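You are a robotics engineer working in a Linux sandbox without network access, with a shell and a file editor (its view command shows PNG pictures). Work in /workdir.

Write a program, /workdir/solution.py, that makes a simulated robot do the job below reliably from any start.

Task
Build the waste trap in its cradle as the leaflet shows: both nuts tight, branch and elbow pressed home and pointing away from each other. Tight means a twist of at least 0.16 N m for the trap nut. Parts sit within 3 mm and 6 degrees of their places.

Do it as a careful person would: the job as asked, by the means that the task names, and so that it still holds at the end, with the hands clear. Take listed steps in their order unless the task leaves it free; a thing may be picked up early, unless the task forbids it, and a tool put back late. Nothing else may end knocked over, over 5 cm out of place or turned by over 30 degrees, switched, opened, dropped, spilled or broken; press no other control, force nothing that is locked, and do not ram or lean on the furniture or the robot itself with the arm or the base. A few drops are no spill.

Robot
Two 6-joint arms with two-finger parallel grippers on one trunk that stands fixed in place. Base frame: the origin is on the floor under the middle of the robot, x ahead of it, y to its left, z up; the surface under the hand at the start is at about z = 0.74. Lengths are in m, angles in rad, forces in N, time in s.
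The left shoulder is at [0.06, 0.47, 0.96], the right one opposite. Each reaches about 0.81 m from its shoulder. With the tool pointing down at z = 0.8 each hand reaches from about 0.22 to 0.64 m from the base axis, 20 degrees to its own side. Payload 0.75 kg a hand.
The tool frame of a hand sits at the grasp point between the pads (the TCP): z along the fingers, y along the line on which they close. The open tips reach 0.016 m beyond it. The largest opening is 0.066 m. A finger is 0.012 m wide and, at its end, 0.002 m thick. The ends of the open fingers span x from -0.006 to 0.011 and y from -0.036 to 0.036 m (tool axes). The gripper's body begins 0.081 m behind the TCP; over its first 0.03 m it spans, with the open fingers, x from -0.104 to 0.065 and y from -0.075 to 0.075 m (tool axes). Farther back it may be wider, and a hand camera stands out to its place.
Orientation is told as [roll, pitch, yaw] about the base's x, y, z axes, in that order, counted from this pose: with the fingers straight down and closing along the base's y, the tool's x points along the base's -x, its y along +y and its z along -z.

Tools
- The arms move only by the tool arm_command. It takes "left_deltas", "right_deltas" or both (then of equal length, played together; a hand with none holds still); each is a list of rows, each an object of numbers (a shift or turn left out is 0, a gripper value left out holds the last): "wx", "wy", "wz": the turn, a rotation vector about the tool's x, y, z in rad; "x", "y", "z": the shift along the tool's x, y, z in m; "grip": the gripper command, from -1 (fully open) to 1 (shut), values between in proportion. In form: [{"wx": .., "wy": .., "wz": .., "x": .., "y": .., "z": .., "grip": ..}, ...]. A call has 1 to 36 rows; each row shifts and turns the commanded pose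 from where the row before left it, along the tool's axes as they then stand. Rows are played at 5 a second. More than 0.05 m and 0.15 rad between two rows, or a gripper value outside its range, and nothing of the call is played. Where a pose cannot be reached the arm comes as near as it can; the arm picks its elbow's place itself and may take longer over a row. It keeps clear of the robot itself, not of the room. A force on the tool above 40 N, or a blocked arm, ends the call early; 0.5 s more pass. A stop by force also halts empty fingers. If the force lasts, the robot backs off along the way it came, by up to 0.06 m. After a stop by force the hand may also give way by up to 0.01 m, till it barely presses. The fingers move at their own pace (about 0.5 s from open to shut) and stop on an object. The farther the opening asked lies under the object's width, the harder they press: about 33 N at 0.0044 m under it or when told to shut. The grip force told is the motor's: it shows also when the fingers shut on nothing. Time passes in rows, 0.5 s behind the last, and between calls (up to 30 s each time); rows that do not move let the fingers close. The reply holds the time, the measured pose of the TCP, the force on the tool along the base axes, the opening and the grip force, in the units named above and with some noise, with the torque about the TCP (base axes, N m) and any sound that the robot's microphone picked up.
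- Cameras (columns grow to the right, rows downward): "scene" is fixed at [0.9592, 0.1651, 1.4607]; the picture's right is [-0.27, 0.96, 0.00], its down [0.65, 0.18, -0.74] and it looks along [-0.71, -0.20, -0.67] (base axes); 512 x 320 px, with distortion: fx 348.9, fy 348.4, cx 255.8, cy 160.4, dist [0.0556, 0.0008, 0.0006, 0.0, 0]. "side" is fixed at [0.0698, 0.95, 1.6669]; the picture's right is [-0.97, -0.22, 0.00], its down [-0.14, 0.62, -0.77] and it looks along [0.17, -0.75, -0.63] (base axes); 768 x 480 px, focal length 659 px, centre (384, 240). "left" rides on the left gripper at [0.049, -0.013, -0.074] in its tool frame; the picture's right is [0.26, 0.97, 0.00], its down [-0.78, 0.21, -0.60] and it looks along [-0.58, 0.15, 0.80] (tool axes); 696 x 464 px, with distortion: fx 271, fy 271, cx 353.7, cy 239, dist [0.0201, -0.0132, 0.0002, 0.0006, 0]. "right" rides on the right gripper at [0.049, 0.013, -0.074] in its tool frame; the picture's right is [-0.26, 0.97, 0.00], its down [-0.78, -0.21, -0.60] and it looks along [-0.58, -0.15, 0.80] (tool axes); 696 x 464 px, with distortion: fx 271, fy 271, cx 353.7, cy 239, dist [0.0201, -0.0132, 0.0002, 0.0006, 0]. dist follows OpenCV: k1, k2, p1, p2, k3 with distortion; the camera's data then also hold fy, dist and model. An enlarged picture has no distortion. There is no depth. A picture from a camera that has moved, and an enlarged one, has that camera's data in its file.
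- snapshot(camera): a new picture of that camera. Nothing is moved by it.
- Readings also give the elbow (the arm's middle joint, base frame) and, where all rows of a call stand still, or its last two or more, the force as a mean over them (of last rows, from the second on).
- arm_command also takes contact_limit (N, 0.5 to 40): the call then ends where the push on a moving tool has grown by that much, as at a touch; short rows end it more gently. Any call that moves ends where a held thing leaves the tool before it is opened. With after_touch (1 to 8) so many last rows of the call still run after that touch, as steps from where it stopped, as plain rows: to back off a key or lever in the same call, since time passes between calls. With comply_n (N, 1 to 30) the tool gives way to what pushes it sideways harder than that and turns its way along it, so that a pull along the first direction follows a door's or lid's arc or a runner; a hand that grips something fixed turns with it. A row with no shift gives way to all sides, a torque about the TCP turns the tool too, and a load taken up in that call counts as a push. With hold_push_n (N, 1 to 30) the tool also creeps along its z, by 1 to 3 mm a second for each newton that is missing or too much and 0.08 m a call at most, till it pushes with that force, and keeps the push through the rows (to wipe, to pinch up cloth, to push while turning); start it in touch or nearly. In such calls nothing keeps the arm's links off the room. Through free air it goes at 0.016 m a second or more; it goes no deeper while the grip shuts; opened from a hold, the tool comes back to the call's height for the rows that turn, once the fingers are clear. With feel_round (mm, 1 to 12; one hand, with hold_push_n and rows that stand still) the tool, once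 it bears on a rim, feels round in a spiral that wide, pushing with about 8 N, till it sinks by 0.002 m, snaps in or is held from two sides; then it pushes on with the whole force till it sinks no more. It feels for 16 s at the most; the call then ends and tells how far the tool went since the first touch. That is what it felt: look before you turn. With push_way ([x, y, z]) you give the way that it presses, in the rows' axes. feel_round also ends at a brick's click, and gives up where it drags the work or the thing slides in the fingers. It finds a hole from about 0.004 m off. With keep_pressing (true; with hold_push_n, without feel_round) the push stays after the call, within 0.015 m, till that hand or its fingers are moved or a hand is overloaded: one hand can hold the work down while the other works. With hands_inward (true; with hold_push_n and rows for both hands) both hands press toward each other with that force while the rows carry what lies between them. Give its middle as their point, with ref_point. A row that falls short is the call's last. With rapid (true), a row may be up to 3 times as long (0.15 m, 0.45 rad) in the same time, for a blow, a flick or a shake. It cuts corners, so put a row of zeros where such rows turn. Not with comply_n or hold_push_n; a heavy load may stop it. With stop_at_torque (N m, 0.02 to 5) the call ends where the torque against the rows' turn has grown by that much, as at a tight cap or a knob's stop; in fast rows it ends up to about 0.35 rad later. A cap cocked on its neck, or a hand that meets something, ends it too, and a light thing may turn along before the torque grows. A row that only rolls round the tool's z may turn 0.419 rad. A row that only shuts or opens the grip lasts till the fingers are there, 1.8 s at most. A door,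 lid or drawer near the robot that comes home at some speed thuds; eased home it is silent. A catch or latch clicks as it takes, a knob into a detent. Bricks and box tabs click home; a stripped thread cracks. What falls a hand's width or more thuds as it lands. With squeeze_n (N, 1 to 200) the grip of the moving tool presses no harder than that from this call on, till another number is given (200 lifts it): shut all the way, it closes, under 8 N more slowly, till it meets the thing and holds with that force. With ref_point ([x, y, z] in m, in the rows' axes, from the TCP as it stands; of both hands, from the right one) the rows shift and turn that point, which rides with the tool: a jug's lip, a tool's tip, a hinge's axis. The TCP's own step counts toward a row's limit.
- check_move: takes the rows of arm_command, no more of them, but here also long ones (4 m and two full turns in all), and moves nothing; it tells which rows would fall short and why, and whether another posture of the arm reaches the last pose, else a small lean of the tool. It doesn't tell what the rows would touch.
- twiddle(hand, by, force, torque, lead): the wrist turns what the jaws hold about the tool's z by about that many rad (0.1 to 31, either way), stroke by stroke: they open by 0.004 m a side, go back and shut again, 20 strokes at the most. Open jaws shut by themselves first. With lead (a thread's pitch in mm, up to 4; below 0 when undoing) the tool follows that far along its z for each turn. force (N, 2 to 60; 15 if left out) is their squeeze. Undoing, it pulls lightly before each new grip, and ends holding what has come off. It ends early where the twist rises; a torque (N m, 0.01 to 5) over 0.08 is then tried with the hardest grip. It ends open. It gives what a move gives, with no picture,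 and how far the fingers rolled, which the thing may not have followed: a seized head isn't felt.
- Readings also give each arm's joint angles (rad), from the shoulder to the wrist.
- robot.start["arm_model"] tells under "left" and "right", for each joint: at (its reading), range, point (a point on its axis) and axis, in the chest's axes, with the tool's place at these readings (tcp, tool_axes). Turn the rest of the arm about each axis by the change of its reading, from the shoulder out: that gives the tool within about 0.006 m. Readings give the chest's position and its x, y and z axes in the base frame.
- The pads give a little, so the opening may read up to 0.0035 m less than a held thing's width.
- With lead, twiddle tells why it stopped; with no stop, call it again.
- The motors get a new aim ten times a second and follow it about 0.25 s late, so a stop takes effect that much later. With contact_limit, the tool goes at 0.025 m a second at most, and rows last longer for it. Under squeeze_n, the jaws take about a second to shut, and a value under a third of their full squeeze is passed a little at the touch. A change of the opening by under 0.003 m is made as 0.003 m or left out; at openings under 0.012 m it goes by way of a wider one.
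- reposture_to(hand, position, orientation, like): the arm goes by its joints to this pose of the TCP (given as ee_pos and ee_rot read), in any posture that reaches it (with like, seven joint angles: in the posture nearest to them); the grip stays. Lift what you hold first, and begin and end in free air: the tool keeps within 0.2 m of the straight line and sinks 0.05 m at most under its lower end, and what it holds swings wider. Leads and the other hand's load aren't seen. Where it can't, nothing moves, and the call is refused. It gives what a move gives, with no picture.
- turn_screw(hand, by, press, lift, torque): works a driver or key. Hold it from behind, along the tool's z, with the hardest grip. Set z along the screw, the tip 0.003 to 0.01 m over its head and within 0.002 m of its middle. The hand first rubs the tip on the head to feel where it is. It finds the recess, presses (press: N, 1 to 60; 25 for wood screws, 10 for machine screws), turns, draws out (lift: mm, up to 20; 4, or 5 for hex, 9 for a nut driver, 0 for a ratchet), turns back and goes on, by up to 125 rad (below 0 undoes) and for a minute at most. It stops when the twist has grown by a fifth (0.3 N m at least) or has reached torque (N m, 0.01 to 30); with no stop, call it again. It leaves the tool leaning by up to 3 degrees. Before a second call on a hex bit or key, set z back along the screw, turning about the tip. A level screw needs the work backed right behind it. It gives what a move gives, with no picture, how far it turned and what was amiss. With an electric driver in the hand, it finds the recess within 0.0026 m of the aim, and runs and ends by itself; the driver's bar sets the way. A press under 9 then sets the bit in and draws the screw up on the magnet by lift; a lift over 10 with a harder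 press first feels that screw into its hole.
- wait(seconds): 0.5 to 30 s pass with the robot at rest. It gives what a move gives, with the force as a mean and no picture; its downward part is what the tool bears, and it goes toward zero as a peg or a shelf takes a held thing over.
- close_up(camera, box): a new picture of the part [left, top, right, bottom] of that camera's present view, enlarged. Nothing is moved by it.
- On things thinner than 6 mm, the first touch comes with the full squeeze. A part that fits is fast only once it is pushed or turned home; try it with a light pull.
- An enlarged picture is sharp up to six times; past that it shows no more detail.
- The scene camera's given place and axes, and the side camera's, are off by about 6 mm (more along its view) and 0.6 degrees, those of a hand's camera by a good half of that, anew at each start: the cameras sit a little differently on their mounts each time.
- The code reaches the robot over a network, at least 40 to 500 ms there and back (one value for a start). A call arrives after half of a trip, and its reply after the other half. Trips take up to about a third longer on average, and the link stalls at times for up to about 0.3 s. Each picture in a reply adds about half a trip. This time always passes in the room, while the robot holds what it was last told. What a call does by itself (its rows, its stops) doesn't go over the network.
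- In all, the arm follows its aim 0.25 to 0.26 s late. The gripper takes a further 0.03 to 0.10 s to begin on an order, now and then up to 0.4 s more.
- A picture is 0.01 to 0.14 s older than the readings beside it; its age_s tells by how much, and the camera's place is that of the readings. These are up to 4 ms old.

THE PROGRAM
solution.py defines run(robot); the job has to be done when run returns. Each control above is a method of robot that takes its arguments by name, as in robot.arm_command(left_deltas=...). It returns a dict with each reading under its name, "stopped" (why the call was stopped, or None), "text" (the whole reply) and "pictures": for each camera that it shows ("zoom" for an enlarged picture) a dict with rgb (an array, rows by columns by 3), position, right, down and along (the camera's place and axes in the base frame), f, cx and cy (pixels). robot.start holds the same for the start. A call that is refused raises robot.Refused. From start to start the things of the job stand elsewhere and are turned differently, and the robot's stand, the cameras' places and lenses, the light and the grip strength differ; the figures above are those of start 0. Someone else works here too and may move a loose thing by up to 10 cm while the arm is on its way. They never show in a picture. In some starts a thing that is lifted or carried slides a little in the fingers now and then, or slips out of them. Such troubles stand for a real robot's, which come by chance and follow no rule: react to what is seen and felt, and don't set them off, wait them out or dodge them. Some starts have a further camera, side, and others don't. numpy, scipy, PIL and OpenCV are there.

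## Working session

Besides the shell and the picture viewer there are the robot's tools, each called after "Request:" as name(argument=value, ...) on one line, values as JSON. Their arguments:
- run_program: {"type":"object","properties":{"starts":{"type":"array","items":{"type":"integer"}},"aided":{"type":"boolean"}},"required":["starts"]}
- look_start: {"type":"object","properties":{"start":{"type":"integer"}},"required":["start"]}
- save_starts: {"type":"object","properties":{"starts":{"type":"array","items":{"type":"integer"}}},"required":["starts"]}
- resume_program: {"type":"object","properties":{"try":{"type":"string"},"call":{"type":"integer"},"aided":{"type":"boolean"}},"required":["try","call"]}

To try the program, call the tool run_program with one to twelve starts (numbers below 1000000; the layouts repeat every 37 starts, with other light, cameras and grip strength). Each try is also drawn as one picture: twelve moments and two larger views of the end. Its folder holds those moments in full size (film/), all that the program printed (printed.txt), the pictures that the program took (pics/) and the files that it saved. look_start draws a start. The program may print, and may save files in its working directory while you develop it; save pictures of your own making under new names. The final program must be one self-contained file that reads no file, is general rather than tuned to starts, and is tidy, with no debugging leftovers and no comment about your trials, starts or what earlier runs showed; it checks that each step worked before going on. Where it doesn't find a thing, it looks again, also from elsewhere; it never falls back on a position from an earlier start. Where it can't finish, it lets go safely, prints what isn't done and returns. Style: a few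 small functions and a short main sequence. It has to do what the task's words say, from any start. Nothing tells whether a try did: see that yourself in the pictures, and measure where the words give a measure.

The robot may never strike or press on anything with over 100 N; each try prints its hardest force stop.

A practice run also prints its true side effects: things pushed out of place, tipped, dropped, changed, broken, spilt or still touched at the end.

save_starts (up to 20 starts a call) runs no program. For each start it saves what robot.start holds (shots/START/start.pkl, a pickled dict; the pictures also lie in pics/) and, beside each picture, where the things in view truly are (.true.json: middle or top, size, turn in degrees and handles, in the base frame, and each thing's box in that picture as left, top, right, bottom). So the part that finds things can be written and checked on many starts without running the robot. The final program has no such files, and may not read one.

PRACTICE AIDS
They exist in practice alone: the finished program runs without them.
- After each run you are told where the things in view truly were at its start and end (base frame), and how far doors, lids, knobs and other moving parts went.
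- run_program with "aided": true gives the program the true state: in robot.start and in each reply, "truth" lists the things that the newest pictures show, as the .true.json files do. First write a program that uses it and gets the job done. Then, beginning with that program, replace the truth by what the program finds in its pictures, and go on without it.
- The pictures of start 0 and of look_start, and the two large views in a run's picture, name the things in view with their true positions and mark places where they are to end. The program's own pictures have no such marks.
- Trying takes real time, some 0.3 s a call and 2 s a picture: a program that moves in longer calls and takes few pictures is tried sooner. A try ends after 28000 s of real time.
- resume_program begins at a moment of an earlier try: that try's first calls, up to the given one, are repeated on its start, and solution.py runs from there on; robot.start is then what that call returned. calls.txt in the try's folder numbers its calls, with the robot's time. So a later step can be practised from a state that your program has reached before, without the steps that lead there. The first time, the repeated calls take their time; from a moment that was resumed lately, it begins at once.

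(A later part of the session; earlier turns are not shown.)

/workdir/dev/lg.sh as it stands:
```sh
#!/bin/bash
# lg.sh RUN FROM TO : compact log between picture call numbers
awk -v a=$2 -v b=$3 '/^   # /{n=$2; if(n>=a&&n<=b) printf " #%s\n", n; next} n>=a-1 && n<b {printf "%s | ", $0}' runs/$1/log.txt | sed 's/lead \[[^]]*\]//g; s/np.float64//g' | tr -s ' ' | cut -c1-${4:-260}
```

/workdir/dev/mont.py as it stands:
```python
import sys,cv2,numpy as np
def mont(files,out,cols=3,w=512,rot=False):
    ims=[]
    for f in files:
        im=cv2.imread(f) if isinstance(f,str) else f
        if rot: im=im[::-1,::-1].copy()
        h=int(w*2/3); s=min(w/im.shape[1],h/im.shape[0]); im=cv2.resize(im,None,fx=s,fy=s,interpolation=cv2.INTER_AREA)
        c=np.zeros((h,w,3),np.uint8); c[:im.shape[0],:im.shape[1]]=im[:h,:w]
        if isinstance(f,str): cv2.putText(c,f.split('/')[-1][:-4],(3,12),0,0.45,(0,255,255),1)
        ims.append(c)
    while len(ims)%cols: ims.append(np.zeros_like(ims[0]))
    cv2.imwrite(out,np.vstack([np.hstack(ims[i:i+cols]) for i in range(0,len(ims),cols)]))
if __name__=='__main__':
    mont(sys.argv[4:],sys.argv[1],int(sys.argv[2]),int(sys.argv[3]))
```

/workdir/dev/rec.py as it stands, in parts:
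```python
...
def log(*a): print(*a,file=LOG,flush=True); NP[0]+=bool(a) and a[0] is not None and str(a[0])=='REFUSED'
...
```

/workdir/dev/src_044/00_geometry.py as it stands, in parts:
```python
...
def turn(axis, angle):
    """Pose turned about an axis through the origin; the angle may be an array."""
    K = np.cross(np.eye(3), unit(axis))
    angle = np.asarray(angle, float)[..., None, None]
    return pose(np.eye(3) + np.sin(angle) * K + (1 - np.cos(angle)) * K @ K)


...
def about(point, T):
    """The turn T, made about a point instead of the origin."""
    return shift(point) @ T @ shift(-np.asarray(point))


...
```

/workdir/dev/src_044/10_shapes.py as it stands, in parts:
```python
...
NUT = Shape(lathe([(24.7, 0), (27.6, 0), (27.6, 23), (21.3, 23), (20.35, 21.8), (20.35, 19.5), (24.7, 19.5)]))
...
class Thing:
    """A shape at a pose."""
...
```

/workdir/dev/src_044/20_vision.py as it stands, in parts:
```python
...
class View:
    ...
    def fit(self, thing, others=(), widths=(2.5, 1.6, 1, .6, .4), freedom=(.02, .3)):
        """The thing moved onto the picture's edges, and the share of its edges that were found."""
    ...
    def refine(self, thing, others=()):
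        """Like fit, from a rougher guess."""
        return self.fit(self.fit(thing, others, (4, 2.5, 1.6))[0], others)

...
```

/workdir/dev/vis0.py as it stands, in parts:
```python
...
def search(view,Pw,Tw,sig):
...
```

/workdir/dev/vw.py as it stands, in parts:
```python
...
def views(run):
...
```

```bash
cd /workdir && ls runs/044_start39/v4[23]*sight* runs/044_start60/v7[45]*sight* runs/044_start60/v29*sight* runs/044_start43/v4[89]*sight* | tr '\n' ' '; python dev/mont.py /tmp/m.png 3 520 runs/044_start39/v428_sight.jpg runs/044_start39/v434_sight.jpg runs/044_start60/v294_sight.jpg runs/044_start60/v756_sight.jpg runs/044_start43/v492_sight.jpg runs/044_start43/v498_sight.jpg; dev/lg.sh 044_start60 746 812 170 | cut -c1-180; dev/lg.sh 044_start39 426 446 170 | cut -c1-180
```

```text
runs/044_start39/v423_sight.jpg runs/044_start39/v428_sight.jpg runs/044_start39/v430_sight.jpg runs/044_start39/v432_sight.jpg runs/044_start39/v434_sight.jpg runs/044_start39/v436_sight.jpg runs/044_start39/v438_sight.jpg runs/044_start43/v483_sight.jpg runs/044_start43/v488_sight.jpg runs/044_start43/v490_sight.jpg runs/044_start43/v492_sight.jpg runs/044_start43/v494_sight.jpg runs/044_start43/v496_sight.jpg runs/044_start43/v498_sight.jpg runs/044_start60/v290_sight.jpg runs/044_start60/v292_sight.jpg runs/044_start60/v294_sight.jpg runs/044_start60/v296_sight.jpg runs/044_start60/v298_sight.jpg runs/044_start60/v743_sight.jpg runs/044_start60/v748_sight.jpg runs/044_start60/v750_sight.jpg runs/044_start60/v752_sight.jpg runs/044_start60/v754_sight.jpg runs/044_start60/v756_sight.jpg runs/044_start60/v758_sight.jpg  #747
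 load 0.84 gap 0.054 [-0. 0.04 0.08] [0.52 0.19] | base 0.82 [0.67 0.64 1.76] [ 3.66 -0.9 ] | #748
lower [-2.02 -1.46 21.11] [-1. -3. -4. -0. -6. 1.] tip 0.0 | load 0.84 gap 0.054 [ 0.16 0.08 -0.17] [0.62 0.25] | base 0.87 [0.51 1.44 0.21] [ 0.23 -0.09] | #750
lower [-1.53 -0.91 5.42] [ 2. -6. -2. -0. -5. 3.] tip 0.0 | load 0.83 gap 0.054 [ 0. 0. -0.02] [-0. -0.09] | base 0.89 [ 0.77 1.16 -0.15] [0.01 0.09] | #752
lower [-0.16 0.53 3.12] [ 1. -28. -2. -0. -4. 3.] tip 0.0 | load 0.84 gap 0.054 [ 0.16 0.01 -0.04] [0.44 0.1 ] | base 0.94 [ 0.96 1.24 -0.05] [-0.5 -0.07] | #754
lower [0.5 1.06 0.94] [ 1. -26. 11. -2. -14. 1.] tip 0.9 | load 0.85 gap 0.054 [ 0.66 0.05 -0.26] [3.25 1.43] | base 0.97 [ 1.67 1.36 -0.24] [ 0.13 -0.22] | #756
lower [ 0.51 0.89 -0.49] [ 1. -23. 15. -3. -14. 2.] tip 4.3 | load 0.84 gap 0.054 [ 0.06 -0. -0.01] [3.12 1.92] | base 0.97 [ 1.09 1.69 -0.06] [ 0.17 -0.24] | #758
lower [ 0.43 0.81 -0.69] [ -0. -16. 14. -6. -15. 5.] tip 4.8 | load 0.85 gap 0.054 [-0. -0.02 0.03] [2.94 1.85] | base 0.78 [0.97 1.13 1.87] [-2.55 2.06] | #760
lower [ 0.91 1.15 -2.24] [ 0. -12. 19. -8. -20. 9.] tip 4.9 | load 0.86 gap 0.054 [ 0.05 0.06 -0.1 ] [3.17 2.17] | base 0.80 [ 1.78 2.14 -0.02] [0.77 0.62] | #762
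lower [-0.09 -0.15 3.11] [ -1. -14. -6. -4. 2. 7.] tip 0.0 | load 0.87 gap 0.054 [-0.01 -0.05 0.04] [2.37 1.84] | base 0.89 [ 0.93 1.62 -1.04] [-0.35 0.4 ] | #764
lower [3.42 1.2 1.17] [ -1. -14. 7. -1. -7. 0.] tip 0.1 | load 0.86 gap 0.054 [ 0.02 0.03 -0.05] [3.29 1.85] | base 0.76 [ 1.65 1.99 -0.2 ] [1.61 1.32] | #766
lower [-0.04 0.45 1.6 ] [ 0. -14. -6. -3. 0. 2.] tip 0.0 | load 0.86 gap 0.054 [ 0.03 0.01 -0.04] [2.81 1.72] | base 0.76 [ 3.14 2.57 -1.23] [1.82 2.05] | #768
lower [0.17 0.68 1.21] [ 2. -14. 8. -9. -10. 10.] tip 0.2 | load 0.86 gap 0.054 [ 0.02 -0.02 0.03] [2.5 1.84] | base 0.86 [ 1.98 0.54 -0.66] [-0.28 0.12] | #770
lower [1.8 1.85 0.74] [ 2. -7. 13. -4. -19. 3.] tip 0.4 | load 0.85 gap 0.054 [ 0.02 0.04 -0.01] [2.7 1.93] | base 0.75 [ 2.91 2.28 -0.5 ] [1.52 2.33] | #772
lower [0.07 0.82 1.07] [ -1. -7. -11. -2. 13. 2.] tip 0.0 | load 0.87 gap 0.054 [ 0.01 -0.05 0. ] [2.26 1.75] | base 0.75 [4.14 2.48 0.12] [3.09 3.15] | #774
lower [0.3 1.22 1.26] [ -3. -5. 10. -0. -13. 2.] tip 0.1 | load 0.87 gap 0.054 [ 0.01 -0. 0.02] [2.09 1.44] | base 0.71 [ 4.37 2.43 -0.46] [4.21 3.94] | #776
lower [0.49 1.61 1.23] [ -5. 0. 15. 4. -16. 1.] tip 0.3 | load 0.87 gap 0.054 [0.01 0.03 0.01] [2.57 1.61] | base 0.87 [ 2.2 1.3 -0.68] [0.28 0.22] | #778
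lower [2.09 2.77 0.89] [-6. -4. -4. 2. -2. 2.] tip 0.0 | load 0.86 gap 0.054 [ 0.08 0. -0.07] [3.48 2.08] | base 0.88 [1.86 0.83 0.95] [0.72 0.34] | #780
lower [ 1.13 0.24 -0.43] [-4. -5. -7. -2. 1. 5.] tip 0.1 | load 0.87 gap 0.054 [-0.04 -0.01 0.06] [3.61 2.48] | base 0.94 [ 1.16 0.88 -0.16] [0.33 0.26] | #782
lower [ 0.87 -0.07 -0.47] [ 0. -7. -16. -1. 9. 1.] tip 0.1 | load 0.87 gap 0.054 [ 0.04 0.01 -0.04] [3.23 2.35] | base 0.93 [1.59 1.44 0.16] [0.19 0.22] | #784
lower [ 0.78 0.75 -0.68] [ 0. -5. 3. -2. -7. 6.] tip 0.1 | load 0.86 gap 0.054 [ 0.23 0.05 -0.09] [4.56 2.66] | base 0.93 [1.49 1.07 0.17] [0.2 0.01] | #786
lower [ 0.59 0.89 -1.39] [-0. 0. 3. -2. -9. 9.] tip 1.7 | load 0.86 gap 0.054 [ 0.08 -0.02 0. ] [4.74 2.9 ] | base 0.96 [ 1.93 1.26 -0.19] [0.44 0.01] | #788
lower [ 0.51 0.88 -1.47] [ 1. 0. 11. -7. -17. 10.] tip 2.1 | load 0.88 gap 0.054 [ 0.25 0.02 -0.17] [5.36 3.43] | base 0.95 [ 2.43 1.4 -0.28] [0.85 0.28] | #790
lower [ 0.34 0.85 -1.63] [ 0. 5. 10. -6. -15. 10.] tip 3.4 | load 0.86 gap 0.054 [-0.06 -0. 0. ] [5.28 3.73] | base 0.95 [2.17 1.44 0.59] [ 0.32 -0.28] | #792
lower [ 0.18 0.89 -1.84] [ -2. 5. -16. -0. 7. -3.] tip 3.5 | load 0.86 gap 0.054 [ 0.03 0.02 -0.02] [5.23 3.75] | base 0.96 [2.75 0.93 0.64] [ 0.62 -0.09] | #794
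lower [ 0.15 0.93 -1.75] [ -2. 5. 4. -2. -15. 9.] tip 3.5 | load 0.86 gap 0.054 [ 0.17 0.03 -0.13] [5.88 3.53] | base 0.96 [3.5 1.09 0.06] [1.55 0.05] | #796
lower [ 0.11 0.87 -1.73] [ -2. 7. 7. -5. -18. 12.] tip 4.4 | load 0.86 gap 0.054 [ 0.18 0. -0.11] [5.91 4.01] | base 0.96 [ 4.08 1.61 -0.04] [2.03 0.55] | #798
lower [ 0.09 0.89 -1.74] [ -3. 12. 5. 1. -16. 5.] tip 5.5 | load 0.83 gap 0.054 [ 0.36 0.01 -0.2 ] [7.58 4.7 ] | base 0.92 [4.34 2.39 0.25] [2.36 0.63] | #800
lower [-0.06 0.62 -2.28] [ -1. 16. 6. 0. -21. 8.] tip 7.7 | load 0.82 gap 0.054 [ 0.04 -0.02 -0.06] [7.94 5.2 ] | base 0.92 [3.88 2.95 0.53] [2.57 0.99] | #802
lower [-0.12 0.46 -2.36] [ 0. 9. -3. -6. -10. 10.] tip 8.0 | load 0.79 gap 0.054 [ 0.02 0.05 -0.09] [7.02 5.29] | base 0.95 [5.14 3.19 1.12] [3.37 1.75] | #804
lower [-0.12 0.55 -1.73] [ -0. 10. 8. -4. -24. 13.] tip 8.0 | load 0.79 gap 0.054 [ 0.06 -0.03 0.01] [6.68 5.23] | base 0.95 [5.31 2.49 0.39] [3.67 2.05] | #806
lower [ 0.01 0.57 -1.66] [ 1. 14. 9. -4. -32. 21.] tip 8.1 | load 0.80 gap 0.054 [ 0.13 -0.01 -0.24] [6.44 4.96] | base 0.90 [6.06 3.41 1.88] [4.23 2.28] | #808
lower [ 0.05 0.74 -1.35] [ -3. 23. 5. 5. -30. 18.] tip 9.1 | load 0.73 gap 0.054 [ 0.33 0.06 -0.28] [6.62 4.01] | base 0.61 [7.07 6.64 4.58] [8.03 2.27] | #810
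lower [ 3.11 -0.41 -4.14] [ 1. 23. 11. 5. -18. 10.] tip 10.8 | down t 1422.1 tcp [ 569.3 -133.25 909.59] F [5.7, 3.0, 10.9] M [-0.26, 0.4, -0.15] gap 0.054 32.6 | clear [
 #427
 load 0.85 gap 0.0537 [ 0. -0.01 0.01] [ 0.14 -0.27] | base 0.79 [0.74 0.37 0.55] [ 0.32 -0.23] | #428
lower [-0.59 -0.81 26.3 ] [ 1. 5. 4. -15. -12. 11.] tip 0.0 | load 0.82 gap 0.0537 [ 0.05 -0.06 -0.02] [ 0.14 -0.16] | base 0.00 [0. 0. 0.] [0. 0.] | #430
lower [0.29 0.23 7.16] [ 1. -2. -13. 2. -8. 1.] tip 0.0 | load 0.87 gap 0.0537 [-0.01 -0.01 0.05] [2.65 0.17] | base 0.00 [0. 0. 0.] [0. 0.] | #432
lower [ 0.97 1.02 -1.2 ] [ -1. -27. -0. -1. -2. 2.] tip 0.0 | load 0.87 gap 0.0537 [-0. -0. 0.] [2.78 0.44] | base 0.00 [0. 0. 0.] [0. 0.] | #434
lower [ 0.77 -0.1 -3.03] [ 1. -27. 3. -4. -8. 3.] tip 0.0 | load 0.87 gap 0.0537 [ 0. 0.02 -0.01] [2.3 0.02] | base 0.00 [0. 0. 0.] [0. 0.] | #436
lower [ 0.29 0.86 -1.66] [ -4. -27. 7. -10. 0. 0.] tip 0.0 | load 0.87 gap 0.0537 [-0.01 -0.03 -0. ] [2.3 0.63] | base 0.00 [0. 0. 0.] [0. 0.] | #438
lower [ 0.15 -0.72 -2.81] [ -4. -25. 7. -13. -3. 5.] tip 0.1 | load 0.86 gap 0.0537 [-0.01 -0.01 0.05] [1.25 0.46] | base 0.00 [0. 0. 0.] [0. 0.] | #440
lower [-0.31 -0.25 0.17] [ 3. -25. 6. -7. -16. 6.] tip 0.0 | load 0.85 gap 0.0537 [ 0.01 0.05 -0.06] [1.62 0.37] | base 0.00 [0. 0. 0.] [0. 0.] | #442
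lower [-0.04 1.5 -1.24] [ -1. -25. 7. 2. 4. 3.] tip 0.1 | load 0.87 gap 0.0537 [ 0.09 -0.02 -0.03] [2.59 0.44] | base 0.00 [0. 0. 0.] [0. 0.] | #444
lower [-0.76 -0.37 -4.41] [ -2. -23. 6. -2. -5. 1.] tip 0.1 | down t 830.8 tcp [ 396.25 -195.15 889.56] F [-6.5, -7.8, 11.0] M [-0.1, 0.4, 0.01] gap 0.054 32.6 | clear [0
```

View /tmp/m.png

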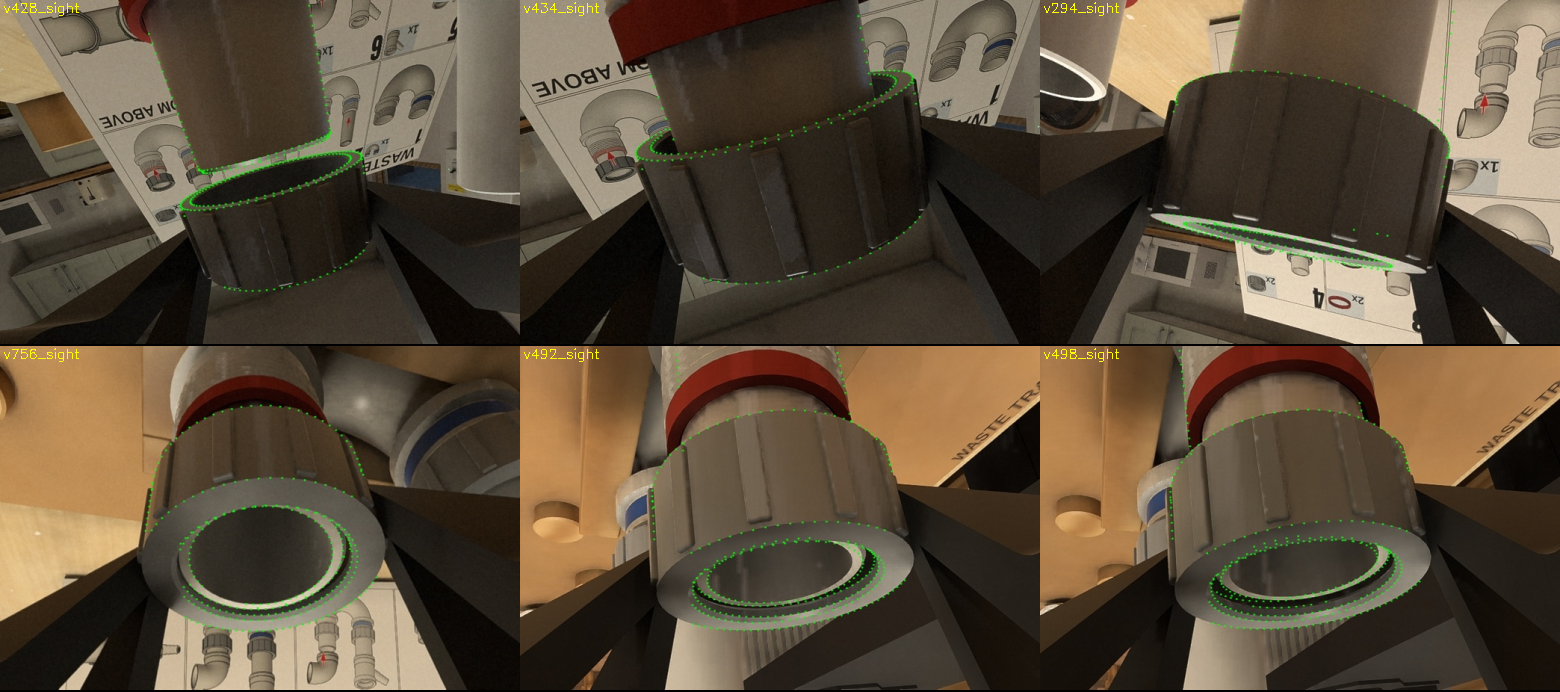

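```bash
cd /workdir && cat > dev/lowlog.py <<'E'
import sys,re
for run in sys.argv[2:]:
    seq=[];name=''
    for l in open(f'runs/{run}/log.txt'):
        if l.startswith('plan '): name=l.split()[1]
        m=re.match(r'lower \[([^]]*)\].*tip (\S+)',l)
        if m: x,y,z=map(float,m[1].split()); seq.append(f'{(x*x+y*y)**.5:.1f}/{z:.1f}'+(f'^{float(m[2]):.0f}' if float(m[2])>=1.5 else ''))
        if seq and (l.startswith('down') or l.startswith('TROUBLE')):
            if re.search(sys.argv[1],name): print(run[9:],name,len(seq),' '.join(seq[1:18]),l[:40].strip() if l[0]=='T' else '')
            seq=[]
E
python dev/lowlog.py 'nut|long|short|branch|elbow' $(cd runs; ls -d 044_*) | sort -k2,2 -s
```

```text
39 branch 4 1.9/0.7 1.0/1.2 0.4/-3.6 
40 branch 4 2.2/0.9 0.4/3.7 0.8/-4.4 
42 branch 3 0.8/5.4 0.7/-8.2 
43 branch 8 3.0/1.7 1.3/-0.1 1.5/0.8 0.2/4.5 0.6/-3.4 0.9/-3.4 1.0/-6.8 
45 branch 3 0.1/7.3 0.1/-4.8 
46 branch 5 1.3/3.1 0.5/2.3 0.4/-1.6 1.0/-7.3 
48 branch 4 1.3/1.8 0.9/-1.2 0.8/-4.6 
49 branch 4 2.1/7.6 1.0/-1.8 0.7/-10.1 
57 branch 5 2.2/2.9 0.5/1.5 0.8/-1.2 0.8/-9.1 
60 branch 6 3.3/0.0 1.5/1.2 0.6/3.0 1.2/2.6 0.6/-7.2 
67 branch 3 0.7/5.2 0.1/-6.3 
39 elbow 9 1.5/6.0 3.1/4.6 2.3/0.8 0.7/2.0 0.7/-1.9 0.2/-2.1 0.3/-3.3 0.4/-5.0 
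40 elbow 5 0.9/8.4 3.8/1.0 0.3/1.3 0.6/-4.3 
42 elbow 40 1.6/7.6 1.8/1.1 6.4/8.4 1.7/6.5 2.9/4.1 4.0/2.0 4.8/1.9 0.2/3.2 2.1/-0.8 2.5/-0.1 0.9/2.0 1.3/-1.5 4.7/0.5 2.5/1.4 4.4/-4.3 3.8/0.7 5.2/6.0 TROUBLE elbow it does not find its seat
43 elbow 4 0.5/4.7 0.8/-1.3 0.8/-4.0 
45 elbow 5 1.1/5.3 1.2/3.6 0.8/3.6 0.1/-4.6 
46 elbow 5 1.7/3.2 0.8/1.6 0.6/-1.6 0.5/-4.7 
48 elbow 4 1.6/7.8 0.7/1.7 0.5/-4.8 
49 elbow 6 9.6/5.0 10.0/10.6 1.3/4.6 0.9/4.0 1.5/-4.7 
57 elbow 6 0.7/4.5 1.8/-0.3 0.5/0.7 0.6/-3.0 0.5/-4.6 
60 elbow 4 0.7/3.9 0.7/-2.2 0.9/-4.3 
60 elbow 6 1.2/2.4 1.4/4.2 1.1/4.1 0.2/3.1 1.7/-4.8 
67 elbow 5 0.6/2.8 2.2/-0.1 0.4/1.5 0.5/-4.7 
39 long 5 2.9/10.3 0.5/6.5 0.6/-2.2 0.1/-4.8 
40 long 3 0.7/1.2 0.7/-4.5 
42 long 4 0.7/7.8 0.6/-3.0 0.4/-5.1 
43 long 3 0.3/6.6 0.5/-10.0 
45 long 3 0.9/2.7 0.9/-4.1 
46 long 13 1.5/7.5 2.0/2.3 1.4/-0.1 2.2/0.1 1.8/1.8 2.6/3.9 1.3/2.9 1.7/1.0 1.7/0.8 1.6/3.2 0.9/3.9 0.2/-5.2 
47 long 4 1.7/5.7 0.7/1.6 0.4/-4.9 
48 long 3 0.6/4.0 0.5/-4.6 
49 long 4 1.7/3.7 1.1/3.0 0.2/-6.1 
57 long 4 1.5/3.5 2.7/5.0 0.9/-3.5 
60 long 4 2.7/4.3 0.7/2.5 1.0/-6.7 
67 long 4 0.1/6.6 0.1/-2.8 0.2/-4.3 
39 nut 4 2.6/9.2 1.0/5.4 0.3/-4.7 
39 nut 9 0.4/7.2 1.4/-1.2 0.8/-3.0 0.9/-1.7 0.7/-2.8 0.4/0.2 1.5/-1.2 0.8/-4.4 
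40 nut 3 0.8/2.5 1.5/-7.1 
40 nut 5 2.0/8.8 0.9/-1.6 1.4/-3.4 0.6/-4.8 
42 nut 4 0.7/4.7 0.5/-2.7 0.3/-7.9 
42 nut 6 1.7/3.1 1.3/2.1 1.1/1.9 0.8/-0.8 0.7/-4.9 
43 nut 6 2.0/4.6 0.4/-0.4 0.3/-2.8^6 0.2/-2.9^7 0.3/-4.6^7 
43 nut 22 2.3/7.6 2.3/-1.4 3.6/1.4 1.5/1.0 3.8/-1.4 3.6/4.8 1.8/0.3 6.8/3.8 2.3/12.2 3.0/-1.4 3.6/0.9 6.6/-0.4 5.5/15.7 1.8/6.0 1.4/3.6 3.4/-1.7 2.8/4.6 
45 nut 3 0.9/0.5 1.9/-6.4 
45 nut 4 1.7/7.2 0.9/-0.8 0.1/-3.8 
46 nut 8 1.1/5.7 1.2/3.7 1.6/1.5 1.2/1.9 1.0/2.1 0.6/-1.9 0.3/-5.6 
46 nut 13 4.3/0.8 1.3/3.4 0.7/3.7 0.6/0.1^2 0.4/-0.2^3 0.4/-0.4^4 0.5/-0.8^6 0.9/-0.6^6 0.8/-0.4^7 1.2/-0.8^8 1.6/-2.4^11 0.4/-3.5^14 
47 nut 3 1.0/5.1 1.0/-7.6 
47 nut 6 1.3/2.2 1.1/0.9 0.9/0.6 0.6/-2.7 0.5/-4.1 
48 nut 3 0.7/4.6 0.7/-5.8 
48 nut 8 3.3/7.0 0.6/-0.0 0.5/-0.0 0.6/0.0 0.7/0.2 1.5/-1.4^3 1.0/-7.1^4 
49 nut 4 0.4/5.3 0.4/-3.4 0.8/-6.2 
49 nut 12 1.8/1.9 1.5/1.7 0.3/3.4 2.3/2.4 2.9/1.4 3.0/2.0 1.3/3.7 2.8/2.9 0.5/2.3 0.2/-3.0 0.7/-4.8 
57 nut 4 0.7/9.2 1.0/8.0 0.9/-7.8 
57 nut 4 0.4/10.0 0.3/5.8 0.7/-7.2 
60 nut 7 2.1/3.5 6.8/-1.1 4.1/10.6 0.1/2.9 2.1/-2.7 1.6/-3.8 
60 nut 32 1.8/5.4 0.6/3.1 1.2/0.9 1.0/-0.5^4 0.9/-0.7^5 1.5/-2.2^5 0.2/3.1 3.6/1.2 0.5/1.6 0.7/1.2 2.6/0.7 0.8/1.1 1.3/1.3 1.7/1.2 3.5/0.9 1.2/-0.4 0.9/-0.5 
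67 nut 4 1.3/5.9 0.2/3.9 0.3/-5.2 
67 nut 6 3.6/8.6 1.2/4.9 0.9/2.4 0.5/-1.9 0.6/-6.7 
39 short 11 1.6/6.0 0.4/1.2 2.8/-0.7^3 1.6/1.1 0.7/1.6 3.9/0.7 1.4/-2.6 1.3/-2.1 2.5/-3.2 0.8/-7.3 
40 short 6 2.2/3.0 0.7/-0.0 0.1/-1.8 0.2/-3.4 0.4/-5.1 
42 short 9 2.4/8.5 1.7/6.4 2.7/1.7 1.5/-0.3 2.4/1.0 0.8/2.5 1.1/-1.6 0.6/-4.0 
43 short 13 3.8/3.0 1.7/2.0 1.0/2.3 4.1/-1.6 2.0/1.6 0.7/2.1 1.8/0.1 0.4/0.3 2.1/-0.6 1.1/-0.1 1.3/-3.0 0.1/-4.0 
45 short 3 2.0/-1.0 0.7/-5.3 
46 short 4 2.5/2.3 0.8/0.1 0.2/-3.6 
47 short 6 2.1/6.3 1.2/0.1 1.7/-1.2 0.3/-1.6 0.3/-4.5 
48 short 10 1.4/7.8 1.6/0.9 1.5/1.5 0.8/2.8 2.2/-0.1 1.1/-0.6 0.5/3.0 1.1/-1.3 0.7/-4.2 
49 short 4 0.7/4.2 2.6/-2.9 0.5/-6.2 
57 short 4 1.5/6.8 0.4/3.0 0.3/-5.5 
60 short 5 1.2/8.2 0.4/4.4 1.1/-2.5 0.8/-3.9 
67 short 3 0.6/8.7 0.6/-6.0 
```

```bash
cd /workdir && dev/lg.sh 044_start42 35 200 230 | grep -v "^ #[0-9]*$" | cut -c1-240 | head -50; echo; dev/lg.sh 044_start48 77 153 200 | grep -v "^ #[0-9]*$" | cut -c1-220 | head -24
```

```text
identify False [0.34 0.25 0.78] [('washer', (0.62)), ('washer', (0.62)), ('washer', (0.62))] | identify True [0.34 0.25 0.78] [('washer', (0.67)), ('washer', (0.67)), ('washer', (0.66)), ('washer', (0.66))] | #41
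identify False [0.35 0.32 0.78] [('branch', (0.15)), ('branch', (0.15)), ('branch', (0.15)), ('short', (0.14))] | identify True [0.35 0.32 0.78] [('long', (0.17)), ('branch', (0.17)), ('long', (0.17)), ('long', (0.17))] | #42
relook washer True 0.87 [ 2.08 -2.27 0.58] [337.63 252.46 771.83] | #45
identify False [0.33 0.33 0.78] [('nut', (0.67)), ('nut', (0.67)), ('nut', (0.67)), ('long', (0.23))] | #47
relook washer True 0.87 [ 0.9 1.96 -0.44] [338.53 254.42 771.39] | #50
identify False [0.54 0.41 0.78] [('long', (0.2)), ('long', (0.2)), ('long', (0.19)), ('elbow', (0.18))] | identify True [0.54 0.41 0.78] [('branch', (0.73)), ('branch', (0.73)), ('branch', (0.73)), ('branch', (0.73))] | #58
relook nut True 0.82 [1.04 1.09 1.35] [336.42 326.23 774.86] | #64
identify False [ 0.34 -0.04 0.78] [('washer', (0.86)), ('washer', (0.86)), ('washer', (0.86))] | #69
identify False [ 0.52 -0.24 0.78] [('long', (0.18)), ('long', (0.17)), ('long', (0.17)), ('elbow', (0.15))] | identify True [ 0.52 -0.24 0.78] [('elbow', (0.7)), ('elbow', (0.7)), ('elbow', (0.7)), ('elbow', (0.7))] | #80
relook elbow True 0.69 [1.34 1.78 1.36] [ 520.49 -236.39 781.87] | #83
identify False [ 0.37 -0.2 0.78] [('short', (0.81)), ('short', (0.81)), ('short', (0.8)), ('long', (0.43))] | #85
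relook short True 0.79 [-0.02 1.22 2.97] [ 369.33 -204. 797.69] | #88
identify False [ 0.28 -0.2 0.78] [('nut', (0.71)), ('nut', (0.69)), ('nut', (0.69)), ('branch', (0.43))] | #90
identify False [ 0.28 -0.31 0.78] [('nut', (0.03)), ('nut', (0.03)), ('nut', (0.01)), ('elbow', (0.0))] | identify True [ 0.28 -0.31 0.78] [('elbow', (0.33)), ('elbow', (0.33)), ('elbow', (0.24)), ('nut', (0.21))] | #91
identify False [ 0.26 -0.35 0.78] [('long', (0.1)), ('long', (0.09)), ('long', (0.08)), ('branch', (0.0))] | identify True [ 0.26 -0.35 0.78] [('long', (0.31)), ('long', (0.29)), ('elbow', (0.29)), ('elbow', (0.29))] | #95
relook washer True 0.91 [-1.43 -0.16 0.47] [337.1 254.26 771.86] | #102
relook branch True 0.75 [-0.63 -2.19 -0.58] [540.77 397.63 779.32] | #109
relook nut True 0.81 [-0.68 -1.99 -0.96] [335.74 324.24 773.9 ] | #116
relook washer True 0.90 [-1.24 -0.7 0.63] [338.55 -46.84 771.66] | #120
relook elbow True 0.69 [-1.15 -0.72 -1.38] [ 519.34 -237.11 780.49] | #131
relook elbow True 0.66 [1.17 1.9 0.79] [ 520.51 -235.21 781.28] | #135
relook short True 0.85 [-0.12 -0.16 -3.41] [ 369.21 -204.17 794.28] | #136
relook short True 0.83 [1.13 0.33 0.73] [ 370.34 -203.84 795. ] | #140
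relook nut True 0.78 [ 0.71 0. -2.37] [ 285.29 -194.38 773. ] | #141
identify False [ 0.24 -0.23 0.78] [('elbow', (0.42)), ('elbow', (0.4)), ('elbow', (0.3)), ('long', (0.0))] | identify True [ 0.24 -0.23 0.78] [('elbow', (0.46)), ('elbow', (0.44)), ('elbow', (0.37)), ('elbow', (0.34))] | #143
relook nut True 0.82 [-4.28 0.2 -0.12] [ 281.02 -194.18 772.87] | #146
relook washer True 0.80 [ 2.53 0.33 -0.35] [339.63 254.6 771.51] | #154
relook branch True 0.74 [2.22 2.24 1.36] [543. 399.86 780.68] | #161
relook nut True 0.86 [ 2.35 3.31 -0.4 ] [338.09 327.55 773.49] | #168
relook washer True 0.90 [ 1.8 -0.16 0.18] [340.35 -47.01 771.84] | #172
identify False [ 0.56 -0.02 0.78] [('long', (0.92)), ('long', (0.92)), ('long', (0.92)), ('branch', (0.3))] | #182
plan long left cost 1.9 pitch -37 lean 37 [ 0. 0. 84.] 1 | relook long True 0.82 [-0.12 -0.41 0.31] [548.15 24.83 811.39] | #185
plan long left cost 2.0 pitch -30 lean 30 [ 0. 0. 84.] 1 | plan long left cost 2.0 pitch -30 lean 30 [ 0. 0. 84.] 1 | relook long True 0.86 [ 1.1 -2.38 1.65] [549.25 22.46 813.04] | #188
relook long True 0.88 [-0.56 0.43 -0.67] [548.69 22.89 812.37] | #190
relook long True 0.90 [-0.22 -0.64 0.83] [548.47 22.26 813.19] | #192
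 miss [-0.64 -0.99 -0.04] | shut t 388.4 tcp [548. 27.53 847.29] F [-15.3, 11.6, 3.0] M [0.28, 0.26, -0.14] gap 0.0386 32.6 | load 0.88 gap 0.0386 [0.66 0.45 0.8 ] [ 1.21 -0. ] | #195
FREE 73.06557607168226 | carry 0 0.0 1 lean 29 yaw 0 | ROUTE [-33.63 -23.59 -15.15 -7.13 -8.85 -9.01 -9.38] room [ 7.4 7.4 23.61] 0 52 | FOLLOW 0.86 [-0.9 -1.8 1.99] [-0.05 0.2 -0.14] | #199
 load 0.74 gap 0.0386 [-0.08 -0. -0.15] [-0.64 0.2 ] | base 0.45 [-0.99 -1.31 -0.95] [0.02 0.26] | #200

SEAT long 0.84 [0.25 0.28] short -0.1 [ 0.19 -0.25] yaw -4.8 | #77
== state 77 long | #80
identify False [ 0.29 -0.05 0.78] [('washer', (0.72)), ('washer', (0.72)), ('washer', (0.71))] | #81
relook branch True 0.68 [-0.71 -3.08 3.34] [245.79 88.67 781.71] | #85
relook washer True 0.82 [ 1.61 -0.96 -0.12] [291.4 -50.17 772.24] | #86
identify False [0.52 0.1 0.78] [('elbow', (0.18)), ('elbow', (0.18)), ('elbow', (0.15)), ('short', (0.13))] | identify True [0.52 0.1 0.78] [('elbow', (0.78)), ('elbow', (0.78)), ('elbow', (0.78)), ('
identify False [ 0.39 -0.11 0.78] [('short', (0.82)), ('short', (0.82)), ('short', (0.81)), ('nut', (0.0))] | #97
identify False [ 0.48 -0.16 0.78] [('nut', (0.67)), ('nut', (0.66)), ('nut', (0.66)), ('branch', (0.41))] | #98
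plan short left cost 1.9 pitch -37 lean 38 [ 0. 0. 53.] 1 | relook short True 0.88 [1.84 0.31 0.79] [ 398.88 -126.2 798.65] | #101
relook nut True 0.80 [2.02 1.45 0.33] [ 483.06 -159.55 776.02] | #102
plan short left cost 1.9 pitch -37 lean 37 [ 0. 0. 53.] 1 | plan short left cost 1.9 pitch -37 lean 37 [ 0. 0. 53.] 1 | relook short False 0.27 [ 25.86 -33.79 -51.48] [ 424.74 -159.99 747.18] | #108
relook short False 0.26 [ 62.24 -21.78 -16.53] [ 461.12 -147.99 782.12] | #109
TROUBLE short it is no longer where it was | clear [ -0.56 0.46 -11.9 ] | FOLLOW 0.88 [-0.54 2.19 -0.55] [ 0.07 0.38 -0.16] | #116
SEAT short 0.19 [ 0.52 -0. ] short -7.9 [ 4.47 -5.08] yaw 0.2 | #117
FOLLOW 0.83 [-1.79 -0.52 0.09] [-0.1 0.38 0.04] | #120
SEAT short 0.30 [ 4.66 -1.03] short 4.9 [ 2.56 -0.57] yaw -0.1 | #121
FOLLOW 0.86 [ 0.54 1.28 -0.19] [-0.04 0.2 -0.21] | #124
SEAT short 0.25 [ -0.52 -12.68] short -5.1 [6.98 2.14] yaw 0.2 | #125
plan short left cost 1.9 pitch -37 lean 37 [ 0. 0. 53.] 1 | relook short False 0.38 [ 24.05 -39.95 -57.44] [ 422.93 -166.16 741.21] | #129
relook nut True 0.79 [-1.68 -0.4 -0.69] [ 481.38 -159.95 775.33] | #130
identify False [ 0.42 -0.05 0.78] [('short', (0.87)), ('short', (0.86)), ('short', (0.86)), ('elbow', (0.32))] | #132
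plan short left cost 1.8 pitch -30 lean 30 [ 0. 0. 53.] 1 | relook short True 0.84 [ 1.42 1.43 -1.56] [413.62 -67.27 796.72] | #135
plan short left cost 1.8 pitch -30 lean 30 [ 0. 0. 53.] 1 | plan short left cost 1.8 pitch -30 lean 30 [ 0. 0. 53.] 1 | relook short True 0.89 [-0.39 -1.25 1.86] [413.23 -68.52 798.58] | #141
relook short True 0.90 [-1. 0.02 -1.61] [412.23 -68.5 796.96] | #143
```

```bash
cd /workdir/dev && cat > t_flip.py <<'E'
from vw import *
FLIP=about(NUT.middle,turn(X,np.pi))
for run in sys.argv[1:]:
    V=views(run); out=[]
    ns=[n for n,r in sorted(V.recs.items()) if r['tag'] in('ident','seat','relook') and r['things'] and r['things'][0][0]=='nut' and (r['things'][0][1][2,3]<.8 or r['tag']=='seat')]
    for n in ns[:22]:
        v,(t,),known=V(n); others=[k for k in known if .015<norm(k.middle-t.middle)<.16 or k.shape is not NUT and norm(k.middle-t.middle)<.016]
        a=v.fit(t,others); b=v.refine(Thing(NUT,a[0].at@FLIP),others)
        out.append('%s%d:%.2f/%.2f'%(V.recs[n]['tag'][0],n,a[1],b[1]))
    print(run[9:],*out,flush=True)
E
(python t_flip.py 044_start42 044_start40 044_start43 044_start39 > /tmp/a.txt &  python t_flip.py 044_start47 044_start46 044_start48 044_start60 > /tmp/b.txt; wait); cat /tmp/a.txt /tmp/b.txt
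```

```text
42 i47:0.73/0.57 r64:0.82/0.38 i90:0.72/0.47 r116:0.81/0.36 r141:0.77/0.47 r146:0.82/0.32 r168:0.86/0.35 r218:0.81/0.50 r267:0.74/0.35 r345:0.81/0.41 r348:0.79/0.33 r350:0.83/0.36 r352:0.84/0.37 s373:0.83/0.42 r442:0.80/0.35 r447:0.86/0.48 r449:0.86/0.47 r451:0.88/0.51 s476:0.81/0.41
40 i41:0.81/0.39 r58:0.84/0.51 r63:0.83/0.36 r290:0.82/0.52 r295:0.83/0.36 i314:0.78/0.37 r317:0.80/0.39 r323:0.83/0.34 r325:0.84/0.57 r327:0.85/0.48 r329:0.85/0.48 r331:0.86/0.48 r333:0.85/0.48 r335:0.83/0.44 r337:0.85/0.49 r339:0.84/0.46 r341:0.84/0.45 r343:0.86/0.47 s362:0.76/0.82 s366:0.35/0.28 s370:0.41/0.74 r374:0.83/0.30
43 i57:0.73/0.42 i62:0.82/0.35 r72:0.83/0.39 r76:0.83/0.33 r152:0.76/0.42 r209:0.78/0.38 r316:0.77/0.38 r320:0.82/0.31 r322:0.84/0.36 r324:0.84/0.39 s349:0.82/0.45 r470:0.84/0.39 r476:0.86/0.51 r478:0.85/0.45 r480:0.88/0.55 s537:0.78/0.50
39 i70:0.77/0.36 i89:0.72/0.35 r92:0.81/0.37 r136:0.77/0.43 r292:0.80/0.34 r296:0.74/0.39 r298:0.82/0.44 r300:0.84/0.47 s321:0.82/0.48 r408:0.76/0.29 r414:0.90/0.85 r416:0.82/0.76 r418:0.75/0.62 r420:0.81/0.66 s453:0.83/0.49
47 i46:0.76/0.47 r146:0.90/0.47 r479:0.79/0.47 i526:0.73/0.46 r530:0.83/0.41 r533:0.79/0.31 r535:0.84/0.33 r537:0.86/0.36 s556:0.84/0.43 r638:0.82/0.43 r641:0.84/0.40 r643:0.88/0.45 r645:0.88/0.59 s672:0.81/0.41
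46 i49:0.79/0.52 r144:0.88/0.45 r176:0.90/0.47 r325:0.80/0.53 i348:0.77/0.43 r352:0.86/0.43 r355:0.77/0.32 r357:0.82/0.33 r359:0.86/0.39 s388:0.81/0.58 r458:0.77/0.37 r461:0.84/0.41 r463:0.88/0.60 r465:0.84/0.59 s506:0.80/0.57
48 i98:0.70/0.31 r102:0.80/0.40 r130:0.80/0.40 i185:0.80/0.34 r267:0.79/0.47 r270:0.86/0.35 r272:0.88/0.38 r274:0.84/0.40 s293:0.82/0.44 r356:0.82/0.36 r359:0.82/0.42 r361:0.88/0.44 r363:0.88/0.46 s394:0.69/0.41
60 i93:0.76/0.53 i250:0.69/0.53 r254:0.84/0.43 r257:0.79/0.41 r259:0.86/0.36 r261:0.85/0.38 r274:0.75/0.37 r278:0.88/0.57 r280:0.90/0.73 r282:0.89/0.83 s310:0.79/0.45 r712:0.81/0.43 r715:0.81/0.37 r717:0.85/0.38 r719:0.85/0.39 r733:0.76/0.43 r736:0.81/0.36 r738:0.82/0.39 r740:0.82/0.41 s817:0.78/0.55
```

```bash
cd /workdir && dev/lg.sh 044_start40 318 392 260 | grep -v "^ #[0-9]*$" | cut -c1-270; python dev/mont.py /tmp/m.png 3 520 runs/044_start40/v323_relook.jpg runs/044_start40/v343_relook.jpg runs/044_start40/v346_sight.jpg runs/044_start40/v362_seat.jpg runs/044_start40/v366_seat.jpg runs/044_start40/v370_seat.jpg
```

```text
plan nut right cost 54.7 pitch 37 lean 37 [ 18.38 -15.16 27.84] 1 | plan nut right cost 30.9 pitch 37 lean 37 [ 18.38 -15.16 27.84] 1 | plan nut right cost 30.9 pitch 37 lean 37 [ 18.38 -15.16 27.84] 1 | plan nut right cost 30.9 pitch 37 lean 37 [ 18.38 -15.16
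relook nut True 0.84 [-0.54 1.09 0.57] [629.28 -97.49 771.24] | #325
relook nut True 0.84 [ 1.2 -1.61 -0.38] [630.48 -99.1 770.86] | #327
 miss [ -4.03 8.3 -10.99] | relook nut True 0.83 [-0.25 0.3 -0.09] [630.22 -98.8 770.77] | #329
 miss [-2.64 5.01 0.8 ] | relook nut True 0.84 [ 1.09 -0.69 0.59] [631.31 -99.5 771.35] | #331
 miss [-2.1 4.75 0.94] | relook nut True 0.84 [-0.15 -0.15 -0.38] [631.17 -99.65 770.97] | #333
 miss [-2.11 3.93 0.18] | relook nut True 0.84 [-0.74 0.94 -0.31] [630.42 -98.71 770.67] | #335
 miss [-2.65 3.13 -0.66] | relook nut True 0.84 [-0. -0.58 0.29] [630.42 -99.29 770.95] | #337
 miss [-2.68 3.15 -0.66] | relook nut True 0.84 [ 0.38 -0.32 0.34] [630.8 -99.61 771.3 ] | #339
 miss [-1.68 4.03 0.2 ] | relook nut True 0.84 [-0.55 0.33 -0.8 ] [630.25 -99.29 770.5 ] | #341
 miss [-2.69 3.24 -0.74] | relook nut True 0.85 [ 0.26 -0.04 0.28] [630.51 -99.32 770.77] | #343
 miss [-2.46 2.93 -0.27] | shut t 448.1 tcp [ 651.37 -117.14 793.01] F [8.9, -11.1, 1.2] M [0.81, 0.52, 0.69] gap 0.0065 29.2 | load 0.75 gap 0.0065 [ 2.74 -2.9 -2.87] [1.99 0.69] | #346
FREE 15.691731950841417 | carry 0 0.0 1 lean 37 yaw 30 | ROUTE [-75.99 -37.24 -30.12 -31.39 -31.84 -32.17 -33. ] room [-2. -7.93 24. ] 5 48 | JUMP [ 0.42 -0.25 0.5 0.55 0.91 -0.87] [ 0.42 -0.56 0.54 0.48 1.13 -0.76] stopped (right hand): the force on the tool 
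put down t 459.9 tcp [416.56 5.65 792.44] F [-10.8, -12.1, 7.4] M [0.02, 0.35, 0.2] gap 0.0068 29.4 | 0.5841200538962976 | clear [2.01 1.29 5.7 ] | clear [ 0.61 -1.54 4.31] | FOLLOW 0.81 [-15.7 0.02 -1.06] [-0.01 -0.08 -1.04] | #361
SEAT nut 0.43 [1. 4.6] short -14.3 [15.93 10.12] yaw -1.1 | #362
FOLLOW 0.84 [ 1.4 1.17 -0.39] [-0.11 -0.11 -0.29] | #365
SEAT nut 0.34 [-6.55 0.96] short 63.0 [7.85 6.99] yaw -2.3 | #366
FOLLOW 0.82 [-0.27 2.11 0.47] [-0.01 -0.22 -0.34] | #369
SEAT nut 0.35 [-0.12 -1.31] short -3.9 [-7.73 -0.96] yaw -5.3 | #370
plan nut left cost 2.1 pitch 45 lean 45 [ 0. 0. 15.] 1 | relook nut True 0.82 [13.61 0.14 1.91] [393.17 10.36 772.14] | #374
identify False [0.3 0.02 0.78] [('branch', (0.12)), ('branch', (0.1)), ('branch', (0.08)), ('nut', (0.0))] | identify True [0.3 0.02 0.78] [('nut', (0.53)), ('nut', (0.53)), ('nut', (0.14)), ('nut', (0.11))] | #376
plan nut right cost 1.7 pitch 45 lean 45 [ 0. 0. 15.] 1 | plan nut right cost 1.7 pitch 45 lean 45 [ 0. 0. 15.] 1 | relook nut True 0.87 [-2.28 -1.11 -2.67] [390.89 9.25 769.47] | #380
relook nut True 0.92 [ 0.8 -0.48 0.54] [391.7 8.77 770.01] | #382
relook nut True 0.92 [-0.26 -0.04 -0.34] [391.43 8.73 769.67] | #384
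 miss [0.07 1.88 1.81] | shut t 518.3 tcp [392. 8.47 777.79] F [-3.2, -5.2, 4.5] M [-0.23, -0.01, -0.27] gap 0.054 29.1 | load 0.93 gap 0.054 [-1.27 -0.79 0.42] [ 0.04 -0.44] | #387
FREE 1.6661674888690803 | carry 0 0.12524298365140898 1 lean 45 yaw 30 | FOLLOW 0.85 [-0.25 1.79 -0.79] [-0.15 0.28 -0.13] | #391
 load 0.88 gap 0.054 [ 0.04 0.05 -0.01] [0.16 0.61] | base 0.93 [ 1.06 2.11 -0.01] [0.7 0.11] | #392
```

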